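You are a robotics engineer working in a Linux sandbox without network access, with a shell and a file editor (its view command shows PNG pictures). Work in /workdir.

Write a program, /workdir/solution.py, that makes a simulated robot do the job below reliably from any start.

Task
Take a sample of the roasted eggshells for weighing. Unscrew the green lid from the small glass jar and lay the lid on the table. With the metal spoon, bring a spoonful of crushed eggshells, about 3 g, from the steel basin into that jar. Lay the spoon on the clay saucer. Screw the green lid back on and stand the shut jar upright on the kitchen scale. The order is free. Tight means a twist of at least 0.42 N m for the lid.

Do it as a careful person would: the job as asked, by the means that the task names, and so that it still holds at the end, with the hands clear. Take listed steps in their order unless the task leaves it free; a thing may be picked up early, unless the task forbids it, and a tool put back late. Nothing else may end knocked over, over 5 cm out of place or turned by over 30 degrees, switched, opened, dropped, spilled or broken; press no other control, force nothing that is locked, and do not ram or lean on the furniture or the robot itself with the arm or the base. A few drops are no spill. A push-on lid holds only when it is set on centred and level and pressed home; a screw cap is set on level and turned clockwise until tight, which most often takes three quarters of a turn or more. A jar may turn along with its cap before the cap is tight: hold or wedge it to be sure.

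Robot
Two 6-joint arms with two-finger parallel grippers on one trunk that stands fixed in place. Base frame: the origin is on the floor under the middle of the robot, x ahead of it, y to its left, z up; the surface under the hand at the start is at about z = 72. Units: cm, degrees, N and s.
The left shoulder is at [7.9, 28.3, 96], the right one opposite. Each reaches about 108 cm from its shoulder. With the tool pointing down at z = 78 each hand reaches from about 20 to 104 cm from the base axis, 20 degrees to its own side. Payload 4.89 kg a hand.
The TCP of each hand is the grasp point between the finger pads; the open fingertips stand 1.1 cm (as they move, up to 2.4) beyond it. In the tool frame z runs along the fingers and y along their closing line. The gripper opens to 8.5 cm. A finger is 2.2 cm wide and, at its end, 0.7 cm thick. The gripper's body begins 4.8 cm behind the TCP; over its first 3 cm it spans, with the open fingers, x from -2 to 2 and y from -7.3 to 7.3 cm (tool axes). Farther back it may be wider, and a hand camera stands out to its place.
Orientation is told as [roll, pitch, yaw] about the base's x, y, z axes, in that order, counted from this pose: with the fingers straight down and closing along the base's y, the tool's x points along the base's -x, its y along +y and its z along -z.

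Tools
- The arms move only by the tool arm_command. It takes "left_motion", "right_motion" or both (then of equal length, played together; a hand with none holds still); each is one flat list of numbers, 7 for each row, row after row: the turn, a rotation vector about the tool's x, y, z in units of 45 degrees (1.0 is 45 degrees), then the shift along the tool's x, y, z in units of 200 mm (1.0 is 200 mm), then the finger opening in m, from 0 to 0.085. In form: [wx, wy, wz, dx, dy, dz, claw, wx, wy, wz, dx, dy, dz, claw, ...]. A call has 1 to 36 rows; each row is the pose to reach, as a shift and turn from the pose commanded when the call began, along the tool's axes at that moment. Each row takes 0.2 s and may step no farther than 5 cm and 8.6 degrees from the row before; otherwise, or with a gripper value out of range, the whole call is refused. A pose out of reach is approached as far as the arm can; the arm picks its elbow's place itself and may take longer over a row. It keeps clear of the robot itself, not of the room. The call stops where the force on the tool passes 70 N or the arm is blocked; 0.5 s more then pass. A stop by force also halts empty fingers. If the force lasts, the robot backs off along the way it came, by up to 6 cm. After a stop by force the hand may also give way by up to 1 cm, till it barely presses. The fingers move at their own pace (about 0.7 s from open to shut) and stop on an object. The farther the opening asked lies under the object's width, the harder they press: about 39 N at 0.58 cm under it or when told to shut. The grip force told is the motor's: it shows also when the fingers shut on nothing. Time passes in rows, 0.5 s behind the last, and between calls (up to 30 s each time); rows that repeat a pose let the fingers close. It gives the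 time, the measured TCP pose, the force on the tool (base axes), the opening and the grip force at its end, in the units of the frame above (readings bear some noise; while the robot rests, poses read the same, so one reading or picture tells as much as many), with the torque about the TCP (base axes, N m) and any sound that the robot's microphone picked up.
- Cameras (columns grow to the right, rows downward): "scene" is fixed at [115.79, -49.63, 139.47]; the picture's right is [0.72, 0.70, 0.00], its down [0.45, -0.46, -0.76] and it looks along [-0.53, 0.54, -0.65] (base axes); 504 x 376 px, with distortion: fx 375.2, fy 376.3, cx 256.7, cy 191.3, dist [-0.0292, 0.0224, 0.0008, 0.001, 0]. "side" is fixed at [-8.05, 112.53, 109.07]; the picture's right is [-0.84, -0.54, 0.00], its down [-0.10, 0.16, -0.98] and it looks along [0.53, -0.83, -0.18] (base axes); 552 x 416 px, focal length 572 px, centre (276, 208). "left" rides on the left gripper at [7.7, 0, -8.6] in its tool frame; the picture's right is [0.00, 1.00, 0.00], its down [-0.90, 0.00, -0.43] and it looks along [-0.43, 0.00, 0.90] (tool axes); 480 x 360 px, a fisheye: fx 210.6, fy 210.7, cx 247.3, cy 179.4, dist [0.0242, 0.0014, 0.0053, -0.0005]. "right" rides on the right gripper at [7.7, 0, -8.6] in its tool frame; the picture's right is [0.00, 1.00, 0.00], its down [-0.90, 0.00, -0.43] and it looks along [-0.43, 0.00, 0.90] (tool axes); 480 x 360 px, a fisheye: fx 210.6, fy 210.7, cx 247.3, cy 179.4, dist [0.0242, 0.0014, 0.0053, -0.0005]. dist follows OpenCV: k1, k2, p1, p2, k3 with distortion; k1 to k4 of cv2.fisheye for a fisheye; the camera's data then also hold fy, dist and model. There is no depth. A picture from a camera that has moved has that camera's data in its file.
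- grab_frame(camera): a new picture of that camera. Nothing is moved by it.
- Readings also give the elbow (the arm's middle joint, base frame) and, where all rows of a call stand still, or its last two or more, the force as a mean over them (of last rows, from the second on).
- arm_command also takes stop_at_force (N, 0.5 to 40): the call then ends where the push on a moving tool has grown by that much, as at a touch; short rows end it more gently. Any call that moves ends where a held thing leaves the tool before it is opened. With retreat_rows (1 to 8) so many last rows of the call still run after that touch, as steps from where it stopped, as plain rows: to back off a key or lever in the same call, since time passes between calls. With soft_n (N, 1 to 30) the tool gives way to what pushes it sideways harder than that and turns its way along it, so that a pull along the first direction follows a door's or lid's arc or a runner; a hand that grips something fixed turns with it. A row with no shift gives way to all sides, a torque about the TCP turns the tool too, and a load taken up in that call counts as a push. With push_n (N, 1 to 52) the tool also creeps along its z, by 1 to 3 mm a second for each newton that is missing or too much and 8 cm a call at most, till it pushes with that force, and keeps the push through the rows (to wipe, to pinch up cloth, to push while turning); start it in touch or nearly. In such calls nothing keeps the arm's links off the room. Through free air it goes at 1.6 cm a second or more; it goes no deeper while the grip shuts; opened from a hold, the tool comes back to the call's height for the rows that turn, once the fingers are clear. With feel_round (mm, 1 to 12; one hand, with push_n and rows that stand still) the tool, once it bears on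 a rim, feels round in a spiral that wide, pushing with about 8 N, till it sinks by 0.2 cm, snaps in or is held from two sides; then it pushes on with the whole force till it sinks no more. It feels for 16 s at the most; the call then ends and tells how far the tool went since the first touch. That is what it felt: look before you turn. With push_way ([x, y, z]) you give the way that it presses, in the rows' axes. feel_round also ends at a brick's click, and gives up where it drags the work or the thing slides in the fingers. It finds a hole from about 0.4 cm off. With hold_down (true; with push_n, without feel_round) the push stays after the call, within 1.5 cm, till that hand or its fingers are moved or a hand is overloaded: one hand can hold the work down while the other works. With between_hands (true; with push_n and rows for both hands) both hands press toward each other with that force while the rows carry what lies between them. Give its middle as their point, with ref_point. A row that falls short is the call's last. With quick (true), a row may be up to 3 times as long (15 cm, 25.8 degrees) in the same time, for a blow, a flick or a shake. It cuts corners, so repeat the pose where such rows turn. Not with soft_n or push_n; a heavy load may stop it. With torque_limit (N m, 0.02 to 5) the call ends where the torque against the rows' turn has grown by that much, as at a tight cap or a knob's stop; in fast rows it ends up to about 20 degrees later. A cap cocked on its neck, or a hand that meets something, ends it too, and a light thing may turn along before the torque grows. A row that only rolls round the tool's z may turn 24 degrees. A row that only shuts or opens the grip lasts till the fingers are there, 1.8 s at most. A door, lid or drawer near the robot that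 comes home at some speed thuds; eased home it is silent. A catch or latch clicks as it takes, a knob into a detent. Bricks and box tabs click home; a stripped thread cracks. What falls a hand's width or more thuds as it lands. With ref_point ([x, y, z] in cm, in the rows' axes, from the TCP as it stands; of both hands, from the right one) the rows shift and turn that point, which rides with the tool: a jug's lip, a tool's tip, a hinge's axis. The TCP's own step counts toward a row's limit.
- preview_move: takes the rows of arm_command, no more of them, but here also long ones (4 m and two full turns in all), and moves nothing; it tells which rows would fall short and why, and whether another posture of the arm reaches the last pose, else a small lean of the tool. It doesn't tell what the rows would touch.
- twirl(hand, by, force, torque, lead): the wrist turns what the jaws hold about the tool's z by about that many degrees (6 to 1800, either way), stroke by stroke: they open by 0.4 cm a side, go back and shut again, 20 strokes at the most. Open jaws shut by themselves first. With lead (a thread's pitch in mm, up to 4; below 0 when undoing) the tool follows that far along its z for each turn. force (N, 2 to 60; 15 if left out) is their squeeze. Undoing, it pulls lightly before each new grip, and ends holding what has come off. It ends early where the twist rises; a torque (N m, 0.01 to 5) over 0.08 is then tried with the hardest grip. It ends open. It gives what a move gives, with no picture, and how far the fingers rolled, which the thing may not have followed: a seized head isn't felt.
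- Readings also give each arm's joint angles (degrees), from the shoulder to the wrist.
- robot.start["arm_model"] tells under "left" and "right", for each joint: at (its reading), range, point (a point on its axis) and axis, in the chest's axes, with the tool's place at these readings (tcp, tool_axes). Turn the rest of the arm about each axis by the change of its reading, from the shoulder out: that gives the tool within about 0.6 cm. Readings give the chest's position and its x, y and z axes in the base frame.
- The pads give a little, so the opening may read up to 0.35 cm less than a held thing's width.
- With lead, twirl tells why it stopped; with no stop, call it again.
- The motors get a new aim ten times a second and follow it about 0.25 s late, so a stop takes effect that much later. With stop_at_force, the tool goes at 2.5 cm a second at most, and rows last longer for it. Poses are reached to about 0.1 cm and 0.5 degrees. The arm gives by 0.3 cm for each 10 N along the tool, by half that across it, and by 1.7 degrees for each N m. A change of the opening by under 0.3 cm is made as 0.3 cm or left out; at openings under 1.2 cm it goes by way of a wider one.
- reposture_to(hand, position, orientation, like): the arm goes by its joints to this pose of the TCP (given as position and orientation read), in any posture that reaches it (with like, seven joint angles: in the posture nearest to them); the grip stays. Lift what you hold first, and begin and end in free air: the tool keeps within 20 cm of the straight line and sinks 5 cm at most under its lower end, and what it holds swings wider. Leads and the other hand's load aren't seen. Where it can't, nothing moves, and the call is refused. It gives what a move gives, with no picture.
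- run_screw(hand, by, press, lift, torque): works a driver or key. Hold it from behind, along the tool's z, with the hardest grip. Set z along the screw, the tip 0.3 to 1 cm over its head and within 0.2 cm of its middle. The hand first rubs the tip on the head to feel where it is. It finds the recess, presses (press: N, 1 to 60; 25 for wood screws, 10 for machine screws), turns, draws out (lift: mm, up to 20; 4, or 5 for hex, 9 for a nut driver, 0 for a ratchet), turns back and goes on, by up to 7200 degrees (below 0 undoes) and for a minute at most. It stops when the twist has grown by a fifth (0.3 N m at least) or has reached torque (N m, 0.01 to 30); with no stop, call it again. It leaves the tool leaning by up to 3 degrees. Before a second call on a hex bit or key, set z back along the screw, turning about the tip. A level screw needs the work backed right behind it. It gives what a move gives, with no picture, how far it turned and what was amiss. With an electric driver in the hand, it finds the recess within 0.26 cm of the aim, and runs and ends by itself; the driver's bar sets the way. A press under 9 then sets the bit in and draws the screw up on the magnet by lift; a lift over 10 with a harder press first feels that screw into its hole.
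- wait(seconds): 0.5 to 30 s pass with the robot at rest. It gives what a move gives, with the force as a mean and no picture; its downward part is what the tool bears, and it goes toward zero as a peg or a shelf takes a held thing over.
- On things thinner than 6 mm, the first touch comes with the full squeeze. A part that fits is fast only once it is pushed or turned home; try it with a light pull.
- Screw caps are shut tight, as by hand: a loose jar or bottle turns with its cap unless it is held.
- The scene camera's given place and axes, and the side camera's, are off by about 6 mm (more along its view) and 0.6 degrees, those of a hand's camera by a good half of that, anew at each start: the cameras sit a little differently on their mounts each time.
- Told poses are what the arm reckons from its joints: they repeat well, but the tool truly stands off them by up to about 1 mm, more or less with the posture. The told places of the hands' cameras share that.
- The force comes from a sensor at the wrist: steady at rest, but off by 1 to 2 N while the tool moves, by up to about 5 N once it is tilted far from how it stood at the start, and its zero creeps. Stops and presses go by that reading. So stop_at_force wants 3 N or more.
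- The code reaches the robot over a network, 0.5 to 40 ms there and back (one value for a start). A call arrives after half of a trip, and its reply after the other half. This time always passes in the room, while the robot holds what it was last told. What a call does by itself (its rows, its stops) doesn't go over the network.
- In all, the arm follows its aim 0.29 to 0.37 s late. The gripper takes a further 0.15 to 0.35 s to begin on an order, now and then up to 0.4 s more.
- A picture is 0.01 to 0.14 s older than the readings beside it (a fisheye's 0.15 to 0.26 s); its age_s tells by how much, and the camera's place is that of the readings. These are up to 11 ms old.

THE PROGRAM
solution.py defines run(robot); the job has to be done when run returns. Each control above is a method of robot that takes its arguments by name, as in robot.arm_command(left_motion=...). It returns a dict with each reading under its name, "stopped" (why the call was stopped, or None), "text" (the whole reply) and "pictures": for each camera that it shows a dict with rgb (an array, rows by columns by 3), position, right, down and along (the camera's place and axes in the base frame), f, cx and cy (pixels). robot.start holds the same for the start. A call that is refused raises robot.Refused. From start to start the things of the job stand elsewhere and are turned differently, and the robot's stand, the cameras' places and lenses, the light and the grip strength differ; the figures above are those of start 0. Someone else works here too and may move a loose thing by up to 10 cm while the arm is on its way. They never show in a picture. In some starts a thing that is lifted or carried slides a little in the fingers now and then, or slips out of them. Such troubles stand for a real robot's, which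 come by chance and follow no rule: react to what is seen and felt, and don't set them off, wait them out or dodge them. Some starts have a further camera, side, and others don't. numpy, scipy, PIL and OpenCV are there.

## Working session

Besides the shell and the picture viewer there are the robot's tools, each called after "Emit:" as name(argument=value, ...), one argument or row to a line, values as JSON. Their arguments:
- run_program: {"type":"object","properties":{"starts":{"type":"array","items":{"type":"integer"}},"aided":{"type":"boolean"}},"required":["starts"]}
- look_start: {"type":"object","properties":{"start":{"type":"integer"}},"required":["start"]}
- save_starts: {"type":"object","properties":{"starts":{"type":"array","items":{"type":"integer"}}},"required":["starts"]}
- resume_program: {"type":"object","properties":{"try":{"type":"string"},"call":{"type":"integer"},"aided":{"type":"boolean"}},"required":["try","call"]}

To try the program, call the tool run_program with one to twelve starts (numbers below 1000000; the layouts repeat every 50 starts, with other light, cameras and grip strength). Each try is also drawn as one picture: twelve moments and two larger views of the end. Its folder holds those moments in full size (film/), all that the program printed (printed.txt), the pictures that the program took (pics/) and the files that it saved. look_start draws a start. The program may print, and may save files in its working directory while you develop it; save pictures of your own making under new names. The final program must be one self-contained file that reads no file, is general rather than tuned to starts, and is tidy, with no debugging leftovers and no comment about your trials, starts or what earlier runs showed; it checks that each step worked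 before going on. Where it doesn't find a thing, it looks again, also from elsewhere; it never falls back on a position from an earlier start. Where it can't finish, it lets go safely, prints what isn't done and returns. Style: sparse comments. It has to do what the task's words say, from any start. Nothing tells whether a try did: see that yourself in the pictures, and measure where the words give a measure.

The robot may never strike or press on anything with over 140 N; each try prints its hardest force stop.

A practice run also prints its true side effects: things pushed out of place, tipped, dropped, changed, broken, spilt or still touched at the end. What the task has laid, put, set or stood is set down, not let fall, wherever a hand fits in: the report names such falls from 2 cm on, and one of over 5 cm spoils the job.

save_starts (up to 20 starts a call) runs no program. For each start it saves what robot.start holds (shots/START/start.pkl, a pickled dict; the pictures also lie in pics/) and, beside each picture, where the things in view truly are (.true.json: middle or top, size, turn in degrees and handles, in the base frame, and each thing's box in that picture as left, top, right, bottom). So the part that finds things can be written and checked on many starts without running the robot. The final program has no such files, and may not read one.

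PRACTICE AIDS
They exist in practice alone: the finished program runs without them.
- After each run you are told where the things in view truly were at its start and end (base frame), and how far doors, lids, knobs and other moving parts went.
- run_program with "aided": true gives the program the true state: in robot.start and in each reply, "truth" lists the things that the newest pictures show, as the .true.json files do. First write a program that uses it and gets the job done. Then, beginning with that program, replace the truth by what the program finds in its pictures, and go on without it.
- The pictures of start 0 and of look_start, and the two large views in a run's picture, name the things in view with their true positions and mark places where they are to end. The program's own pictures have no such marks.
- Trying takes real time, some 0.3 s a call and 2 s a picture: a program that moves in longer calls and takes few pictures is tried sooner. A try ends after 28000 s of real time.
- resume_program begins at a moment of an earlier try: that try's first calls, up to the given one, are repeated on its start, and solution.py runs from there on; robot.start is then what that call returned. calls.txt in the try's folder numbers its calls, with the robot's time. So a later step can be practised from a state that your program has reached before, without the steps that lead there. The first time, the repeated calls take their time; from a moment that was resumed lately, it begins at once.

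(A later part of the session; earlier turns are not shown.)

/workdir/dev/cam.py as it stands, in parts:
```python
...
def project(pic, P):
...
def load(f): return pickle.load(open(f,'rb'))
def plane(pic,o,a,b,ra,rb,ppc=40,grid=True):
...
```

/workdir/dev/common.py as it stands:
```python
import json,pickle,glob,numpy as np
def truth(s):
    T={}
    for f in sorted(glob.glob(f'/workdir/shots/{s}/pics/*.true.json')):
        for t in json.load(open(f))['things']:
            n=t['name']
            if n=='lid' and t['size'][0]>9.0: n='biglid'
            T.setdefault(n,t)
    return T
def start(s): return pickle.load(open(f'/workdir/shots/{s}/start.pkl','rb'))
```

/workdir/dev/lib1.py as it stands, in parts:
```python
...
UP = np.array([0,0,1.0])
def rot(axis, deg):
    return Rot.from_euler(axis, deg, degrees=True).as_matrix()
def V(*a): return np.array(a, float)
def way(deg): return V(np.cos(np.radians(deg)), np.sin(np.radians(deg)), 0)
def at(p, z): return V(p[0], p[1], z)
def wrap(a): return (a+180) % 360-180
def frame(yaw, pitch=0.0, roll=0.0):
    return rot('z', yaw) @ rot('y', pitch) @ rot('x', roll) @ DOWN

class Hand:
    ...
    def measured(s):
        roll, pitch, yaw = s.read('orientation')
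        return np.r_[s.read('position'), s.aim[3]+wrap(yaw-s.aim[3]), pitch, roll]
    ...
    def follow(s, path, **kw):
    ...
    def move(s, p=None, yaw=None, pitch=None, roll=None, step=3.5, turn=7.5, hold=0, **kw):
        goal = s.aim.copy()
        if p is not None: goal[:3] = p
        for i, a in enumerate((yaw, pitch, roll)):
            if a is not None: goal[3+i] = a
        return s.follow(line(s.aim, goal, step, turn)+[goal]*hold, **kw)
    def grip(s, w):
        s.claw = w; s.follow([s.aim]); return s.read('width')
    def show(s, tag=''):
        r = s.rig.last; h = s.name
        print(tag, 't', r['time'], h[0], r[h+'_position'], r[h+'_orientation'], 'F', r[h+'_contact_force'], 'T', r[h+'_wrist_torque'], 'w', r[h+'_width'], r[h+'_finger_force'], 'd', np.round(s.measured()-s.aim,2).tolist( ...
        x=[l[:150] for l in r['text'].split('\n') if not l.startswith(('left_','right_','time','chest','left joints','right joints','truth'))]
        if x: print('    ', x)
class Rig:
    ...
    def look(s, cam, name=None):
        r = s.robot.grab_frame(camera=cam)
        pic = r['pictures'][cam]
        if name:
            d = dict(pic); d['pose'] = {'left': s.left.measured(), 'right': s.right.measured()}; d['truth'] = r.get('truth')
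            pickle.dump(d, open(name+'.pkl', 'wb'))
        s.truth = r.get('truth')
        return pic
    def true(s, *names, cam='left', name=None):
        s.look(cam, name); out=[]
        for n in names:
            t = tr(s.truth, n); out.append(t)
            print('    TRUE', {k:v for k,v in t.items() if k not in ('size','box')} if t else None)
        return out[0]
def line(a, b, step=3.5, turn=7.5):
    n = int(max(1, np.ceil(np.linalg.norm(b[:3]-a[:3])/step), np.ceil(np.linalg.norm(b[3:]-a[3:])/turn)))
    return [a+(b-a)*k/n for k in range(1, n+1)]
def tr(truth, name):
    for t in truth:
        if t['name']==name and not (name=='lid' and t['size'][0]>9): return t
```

View /workdir/dev/m.png

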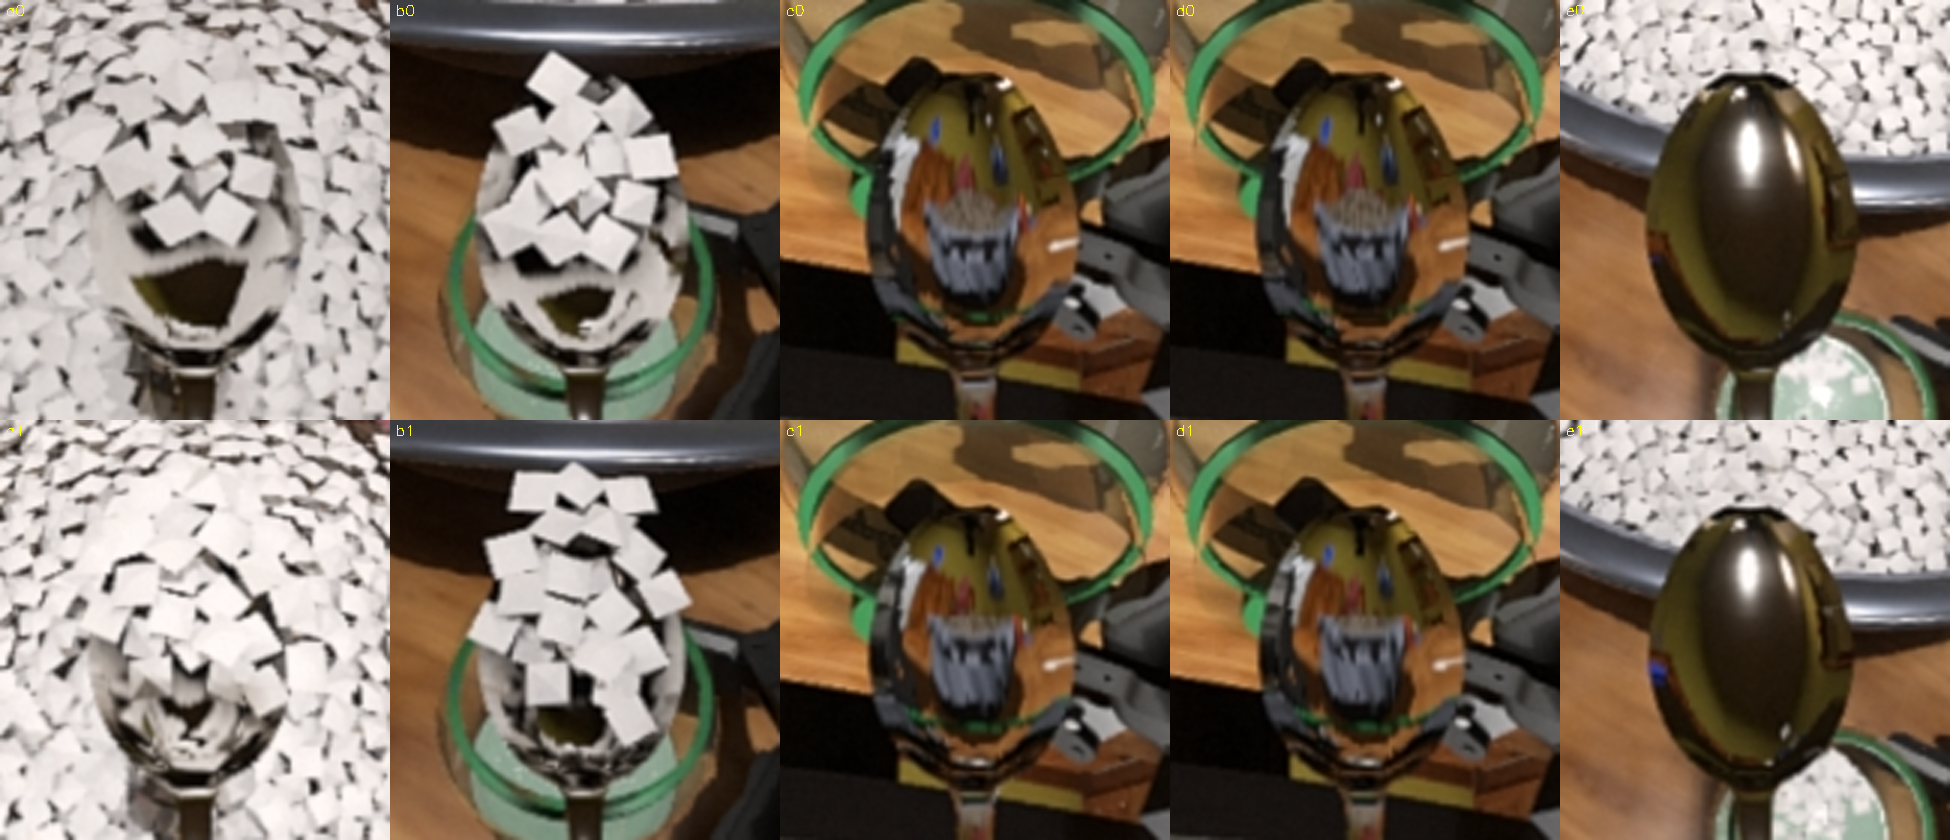

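View /workdir/dev/m2.png

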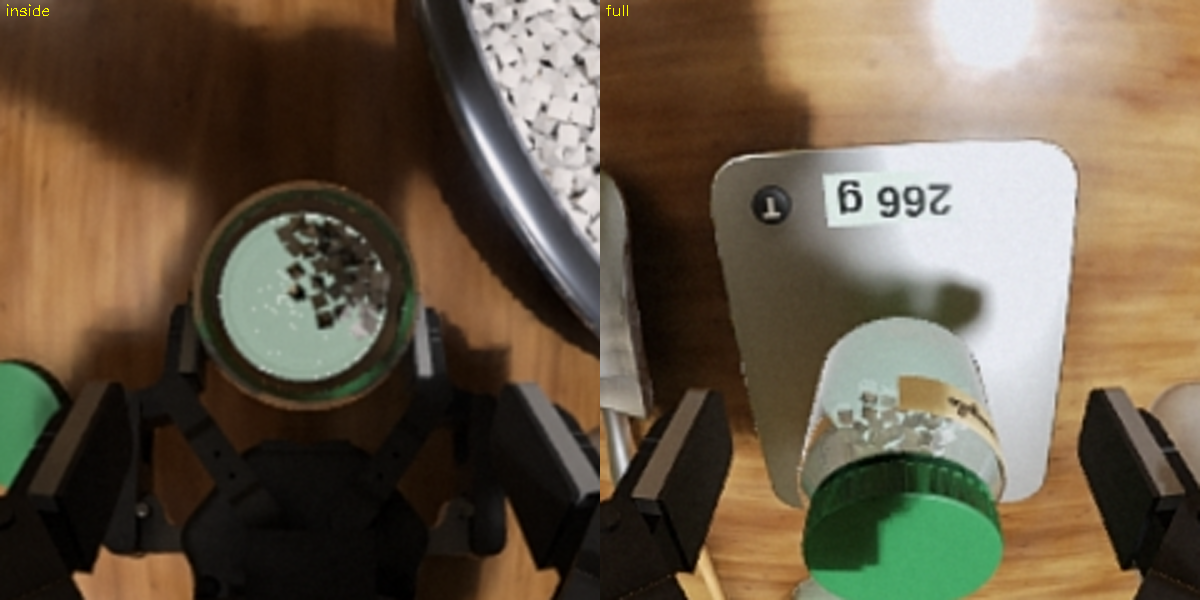

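```bash
cd /workdir/dev; cat > fing.py <<'E'
from cam import *
from common import *
from lib1 import *
acc=[];rows=[]
ref=None
for s in range(40):
    st=start(s)
    for h in ('left','right'):
        p=st['pictures'][h]; r,pi,y=st[h+'_orientation']; R=frame(y,pi,r)
        pos=R.T@(p['position']-np.array(st[h+'_position']))
        ax=np.array([R.T@p[k] for k in ('right','down','along')])
        g=p['rgb'].max(2).astype(np.float32)
        m=np.clip((g-45)/25,0,1)
        if ref is None: ref=m
        out=[]
        for x0,x1 in ((110,190),(305,385)):
            c=cv2.matchTemplate(m[185:315,x0-15:x1+15],ref[200:300,x0:x1],cv2.TM_CCOEFF_NORMED)
            j,i=np.unravel_index(c.argmax(),c.shape); out+=[i-15,j-15]
        tp=project(p,np.array(st[h+'_position'])+np.array([[1.1,-4.25,1.1],[1.1,4.25,1.1]])@R.T)
        rows.append(np.r_[pos,ax[2],ax[0],out,tp.ravel(),p['cx'],p['cy'],p['f']])
        acc.append(np.roll(p['rgb'],(-int(round((out[1]+out[3])/2)),-int(round((out[0]+out[2])/2))),(0,1)))
rows=np.array(rows); np.set_printoptions(linewidth=200,precision=3,suppress=True)
print(rows.mean(0)); print(rows.std(0))
print(np.corrcoef(rows[:,9:17].T))
print((rows[:,9:13]-rows[:,13:17]).std(0))
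m=np.mean(acc,0); m=(255*(m/255)**0.6).astype(np.uint8)
cv2.imwrite('m.png',cv2.resize(m[180:360,40:460,::-1],None,fx=4,fy=4,interpolation=cv2.INTER_CUBIC))
E
python3 fing.py
```

```text
[  7.694  -0.001  -8.639  -0.43   -0.      0.903  -0.      1.     -0.      4.138   0.212   0.85   -1.062 173.772 209.89  320.865 209.873 247.3   179.4   210.6  ]
[0.105 0.102 0.034 0.001 0.001 0.    0.001 0.    0.001 4.944 5.176 5.184 4.938 1.718 1.585 1.672 1.595 0.    0.    0.   ]
[[ 1.    -0.206 -0.075 -0.169  0.059 -0.005  0.086 -0.047]
 [-0.206  1.     0.427  0.752 -0.136 -0.008 -0.108  0.006]
 [-0.075  0.427  1.     0.227 -0.017 -0.145 -0.012 -0.136]
 [-0.169  0.752  0.227  1.    -0.134 -0.091 -0.103 -0.078]
 [ 0.059 -0.136 -0.017 -0.134  1.     0.135  0.921  0.066]
 [-0.005 -0.008 -0.145 -0.091  0.135  1.    -0.16   0.993]
 [ 0.086 -0.108 -0.012 -0.103  0.921 -0.16   1.    -0.231]
 [-0.047  0.006 -0.136 -0.078  0.066  0.993 -0.231  1.   ]]
[5.137 5.426 5.466 5.306]
```

View /workdir/dev/m.png

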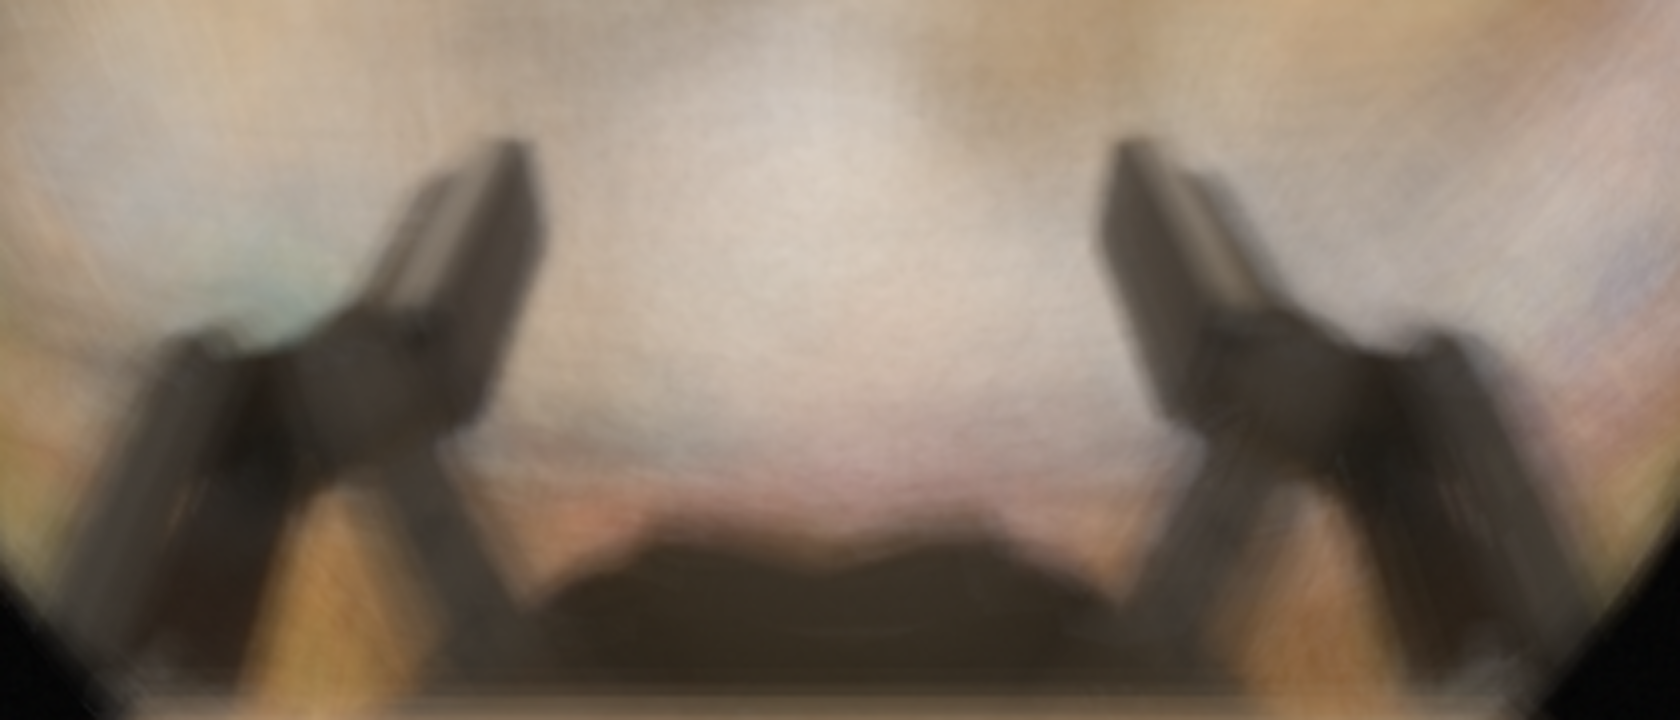

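```bash
cd /workdir/dev; cat > fing2.py <<'E'
from cam import *
from common import *
from lib1 import *
from scipy import ndimage, optimize
import glob
def outline():
    P,N=[],[]
    for s in (-1,1):
        for a,b,n,k in (((0.9,4.25,1.1),(-0.9,4.25,1.1),(0,-1,0),10),((-1.1,4.25,0.9),(-1.1,4.25,-2.2),(0,-1,0),14),((1.1,4.35,1.1),(1.1,4.85,1.1),(1,0,1),10),((1.1,4.95,0.9),(1.1,4.95,0.3),(0,1,0),3)):
            P+=list(np.linspace(a,b,k)*[1,s,1]); N+=[V(*n)*[1,s,1]/np.linalg.norm(n)]*k
    return np.array(P),np.array(N)
P,N=outline()
def calib(views):
    ims=[cv2.GaussianBlur(np.sqrt(p['rgb'].max(2).astype(np.float32)+5),(0,0),0.6) for p,_,_ in views]
    def score(d,off=0.07):
        tot=0
        for (p,t,R),im in zip(views,ims):
            def val(Q):
                uv=project(p,t+(Q-d[...,None,:])@R.T)
                return ndimage.map_coordinates(im,[uv[...,1],uv[...,0]],order=1)
            a,b=val(P+N*off),val(P-N*off)
            tot=tot+np.sqrt(np.maximum(a-b,0)+0.1).mean(-1)
        return tot/len(views)
    G=np.stack(np.meshgrid(*[np.arange(-0.8,0.81,0.08)]*3),-1).reshape(-1,3)
    d=G[score(G,0.1).argmax()]
    r=optimize.minimize(lambda d:-score(d),d,method='Nelder-Mead',options=dict(initial_simplex=d+np.vstack([np.zeros(3),np.eye(3)*0.05]),xatol=0.003))
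    return r.x,-r.fun
def view(f,h):
    p=load(f); q=p['pose'][h]; return p,q[:3],frame(*q[3:])
if __name__=='__main__':
    np.set_printoptions(linewidth=200,precision=3,suppress=True)
    rows=[]
    for s in range(40):
        st=start(s)
        for h in ('left','right'):
            r,pi,y=st[h+'_orientation']; R=frame(y,pi,r); p=dict(st['pictures'][h]); t=np.array(st[h+'_position'])
            p['position']=t+R@V(7.7,0,-8.64)
            d,sc=calib([(p,t,R)]); rows.append(np.r_[d,sc])
    rows=np.array(rows); print(np.median(rows,0),rows.mean(0),rows.std(0),rows.min(0),rows.max(0))
    for D in sorted(glob.glob('../runs/007*')):
        for h in ('left','right'):
            vs=[view(f'{D}/{h[0]}{i}.pkl',h) for i in (1,2)]
            print(D[-7:],h,[R.T@(p['position']-t) for p,t,R in vs],*[calib([v])[0] for v in vs])
E
python3 fing2.py
```

```text
[ 0.032 -0.032  0.197  1.633] [ 0.009 -0.022  0.181  1.628] [0.285 0.22  0.384 0.216] [-0.53  -0.647 -0.93   1.12 ] [0.842 0.495 1.023 2.068]
_start2 left [array([ 7.662,  0.085, -8.635]), array([ 7.681,  0.105, -8.671])] [ 0.009 -0.136 -0.126] [-0.283 -0.168 -0.337]
_start2 right [array([ 7.583, -0.019, -8.624]), array([ 7.576, -0.025, -8.648])] [ 0.517 -0.271 -0.171] [ 0.559 -0.296 -0.153]
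start51 left [array([ 7.613, -0.12 , -8.697]), array([ 7.638, -0.123, -8.697])] [ 0.697  0.195 -0.848] [ 0.319  0.055 -0.363]
start51 right [array([ 7.849, -0.055, -8.536]), array([ 7.846, -0.075, -8.571])] [-0.319 -0.176  0.388] [-0.305 -0.163  0.455]
start64 left [array([ 7.83 ,  0.033, -8.673]), array([ 7.864,  0.02 , -8.613])] [ 0.578 -0.225 -0.625] [ 0.155 -0.375 -0.13 ]
start64 right [array([ 7.628,  0.171, -8.637]), array([ 7.598,  0.167, -8.647])] [-0.438 -0.129  0.373] [-0.439 -0.119  0.308]
start70 left [array([ 7.764,  0.13 , -8.656]), array([ 7.773,  0.128, -8.656])] [ 0.188  0.169 -0.288] [ 0.153  0.192 -0.368]
start70 right [array([ 7.505,  0.035, -8.628]), array([ 7.53 ,  0.053, -8.693])] [ 0.207 -0.043  0.411] [ 0.205 -0.055  0.546]
start75 left [array([ 7.718,  0.092, -8.638]), array([ 7.772,  0.113, -8.625])] [-0.163  0.339  0.138] [-0.156  0.308  0.22 ]
start75 right [array([ 7.407,  0.05 , -8.432]), array([ 7.415,  0.055, -8.487])] [ 0.752  0.432 -0.71 ] [ 0.841  0.384 -0.695]
start84 left [array([ 7.658, -0.13 , -8.668]), array([ 7.644, -0.1  , -8.684])] [-0.183  0.235 -0.149] [-0.213  0.226 -0.141]
start84 right [array([ 7.838,  0.003, -8.589]), array([ 7.814,  0.005, -8.575])] [-0.242  0.349  0.472] [-0.239  0.374  0.464]
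```

```bash
cd /workdir/dev; cat > spgeo.py <<'E'
from fing2 import *
D='../runs/005_start3/'
vs=[view(D+n+'.pkl','left') for n in ('lid_table','jar_open','sp0')]
d,_=calib(vs); print(d,[calib([v])[0] for v in vs])
ims=[]
ax=way(45); ay=way(135); c=V(46.8,43.8,72)
for n,z in (('sp_pre',73.4),('sp82',73.4),('sp0',73.4)):
    p,t,R=view(D+n+'.pkl','left'); p['position']=p['position']+R@d
    print(n,np.array([ax,ay,UP])@(p['position']-c))
    ims.append(plane(p,at(c,z),ax,ay,(-11,11),(-2.5,2.5),70))
cv2.imwrite('m.png',np.vstack(ims))
E
python3 spgeo.py
```

```text
[-0.24209632 -0.27784128  0.729258  ] [array([-0.29135582, -0.22791342,  0.6457534 ]), array([-0.24046111, -0.31589082,  0.72682307]), array([-0.18247745, -0.25493688,  0.68704149])]
sp_pre [ 2.50096818  0.33448812 12.37293173]
sp82 [ 3.01715613  0.32741705 19.60293173]
sp0 [-6.11201614 -2.91834001 27.91201961]
```

View /workdir/dev/m.png

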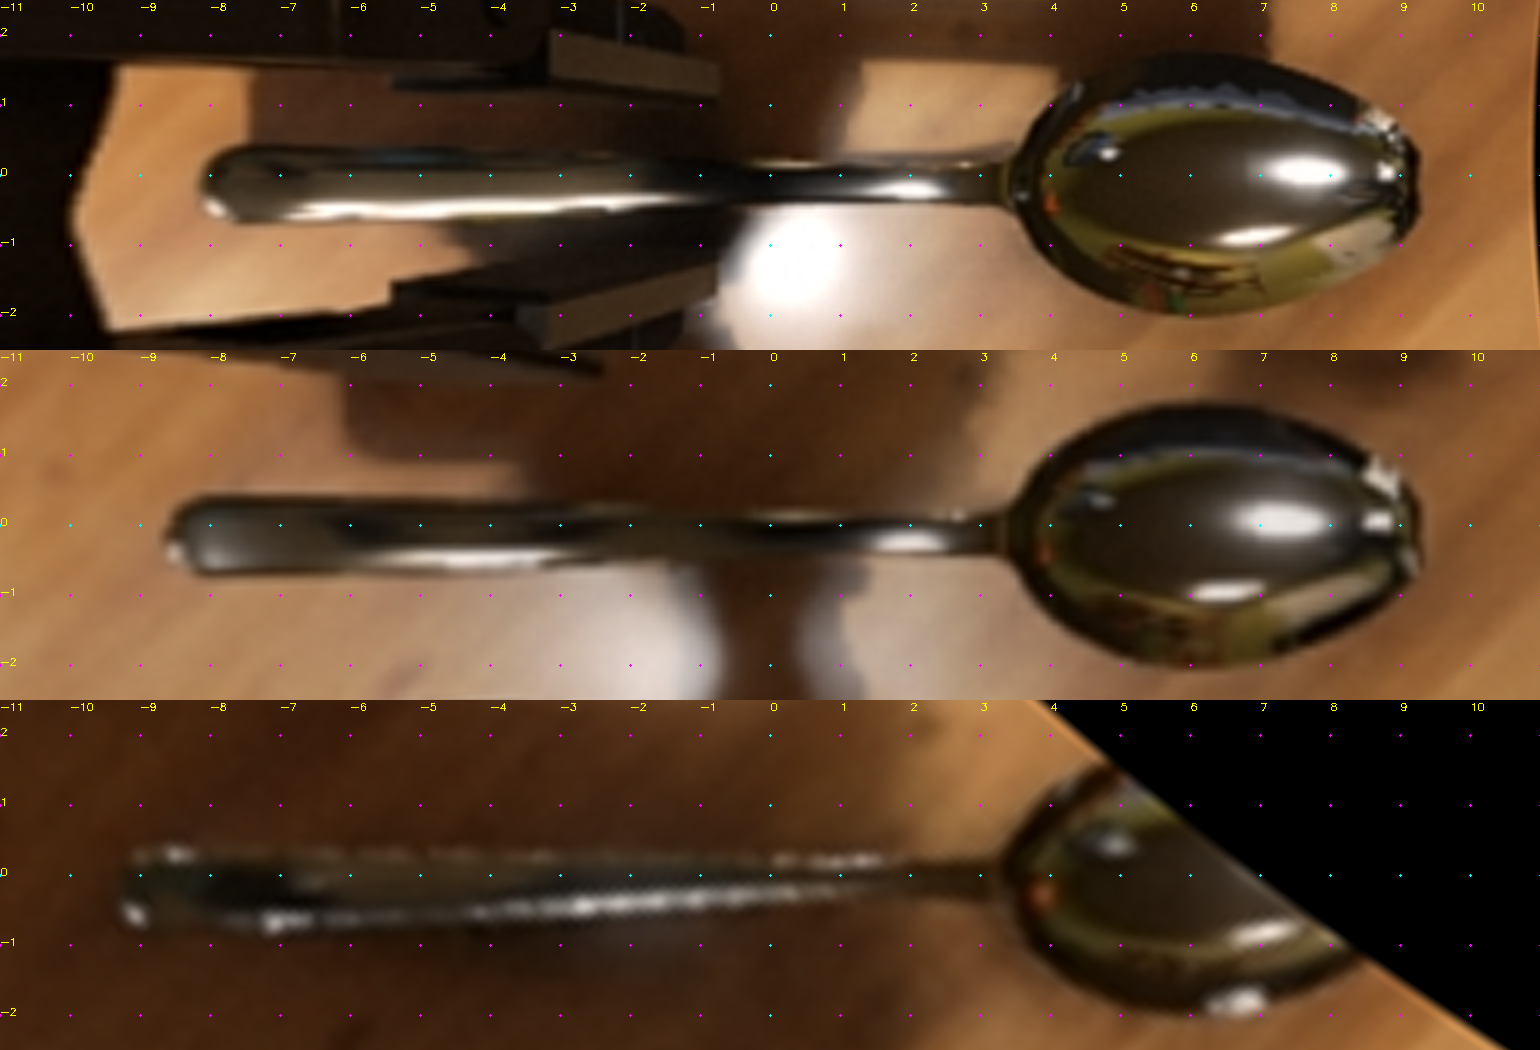

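```bash
cd /workdir/dev; cat > e7.py <<'E'
def run(robot):
    g = Rig(robot); L, R = g.left, g.right
    T = robot.start['truth']; B = at(tr(T,'steel basin')['centre'],0); h = 30; LEAN=30
    R.move([68,-26,100],0,10,0, step=4.5); g.look('right','r1')
    R.move([50,-30,100],0,20,0, step=4.5); g.look('right','r2')
    L.move([72,28,102],0,5,0, step=4.5); g.look('left','l1')
    L.move([46,30,100],0,20,0, step=4.5); sp=g.true('spoon',name='l2')
    for i,z in enumerate((88, 79, 78)):
        G = V(*sp['centre'])-way(sp['yaw'])*3.2
        yaw = wrap(sp['yaw']+180+15)-15
        if i: L.claw = 3.0
        L.move(at(G,max(z,L.aim[2]-6)), yaw, LEAN if i else 15)
        L.move(at(G,z),hold=3); sp = g.true('spoon', name=f'sp{z}')
    G = V(*sp['centre'])-way(sp['yaw'])*3.0
    L.move(at(G,75.5)); L.grip(2.2)
    L.move(at(G,74), step=0.3, stop_at_force=3); L.show('table')
    L.move(L.aim[:3]+UP*0.15)
    L.grip(0); L.show('spoon grip'); sp=g.true('spoon', name='sp_grip')
    TIP = rot('z',-sp['yaw'])@(at(V(*sp['centre'])+way(sp['yaw'])*9.45,73.2)-L.measured()[:3]); print('TIP',TIP)
    L.move(at(G,90)); g.true('spoon', name='sp_held')
    def pose(c, dip, roll=0):
        M = rot('z',h)@rot('y',dip)@rot('x',roll)
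        y,p,r = Rot.from_matrix(M@rot('z',180)@rot('y',LEAN)).as_euler('ZYX',degrees=True)
        return np.r_[c-M@TIP, h-180+wrap(y-h+180), p, r]
    def sweep(keys, step=0.8, turn=4, **kw):
        path=[]
        keys=[np.r_[k[0],k[1:],0,0][:6] for k in keys]
        for a,b in zip(keys,keys[1:]): path += line(a,b, step, turn)
        return L.follow([pose(q[:3],q[3],q[4]) for q in path], **kw)
    surf = lambda p,d: at(p,86.85-0.425*np.linalg.norm((p-B)[:2])-d)
    cur=(at(B,92)-way(h)*9,0)
    q = pose(*cur); L.move(at(L.aim,94)); L.move(q[:3],*q[3:]); g.look('left','empty')
    u=way(h)
    for n,(b,r,d) in enumerate(((30,7,1.6),(-5,7,1.2),(65,7,2.0),(30,11.5,1.6),(5,11.5,2.0),(55,11.5,1.2))):
        c=B-way(b)*r
        top=at(c,93.5)
        sweep([cur,(surf(c-u*2.3,-3),35)],step=3,turn=7)
        sweep([(surf(c-u*2.3,-3),35),(surf(c-u*1,d),35),(surf(c+u*1,d),20),(surf(c+u*1.5,-2),5),(top,0)],step=1.3,turn=7)
        g.true('spoon',name=f'a{n}')
        sweep([(top,0),(top,-25),(top,-10,20),(top,-10,-20),(top,0,0)],turn=7); g.look('left',f'b{n}')
        p=B+V(-24-(n//2)*8,6+(n%2)*9,0)
        sweep([(top,0),(at(p,88),0)],step=2.5); g.look('left',f'c{n}')
        sweep([(at(p,88),0),(at(p,79),45)],step=2,turn=7); g.look('left',f'd{n}')
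        sweep([(at(p,79),45),(at(p+V(0,1,0),79),60)],turn=5); g.look('left',f'e{n}')
        sweep([(at(p+V(0,1,0),79),60),(at(p+V(0,4,0),84),90)],turn=6); g.look('left',f'f{n}')
        cur=(at(p,91),35)
        sweep([(at(p+V(0,4,0),84),90),cur],step=2,turn=7.5)
    for i in range(3):
        L.move(B+V(-24-8*i-2,11,81),-160,25); g.look('left',f'table{i}')
E
cat lib1.py e7.py > ../solution.py
```

```text
(no output)
```

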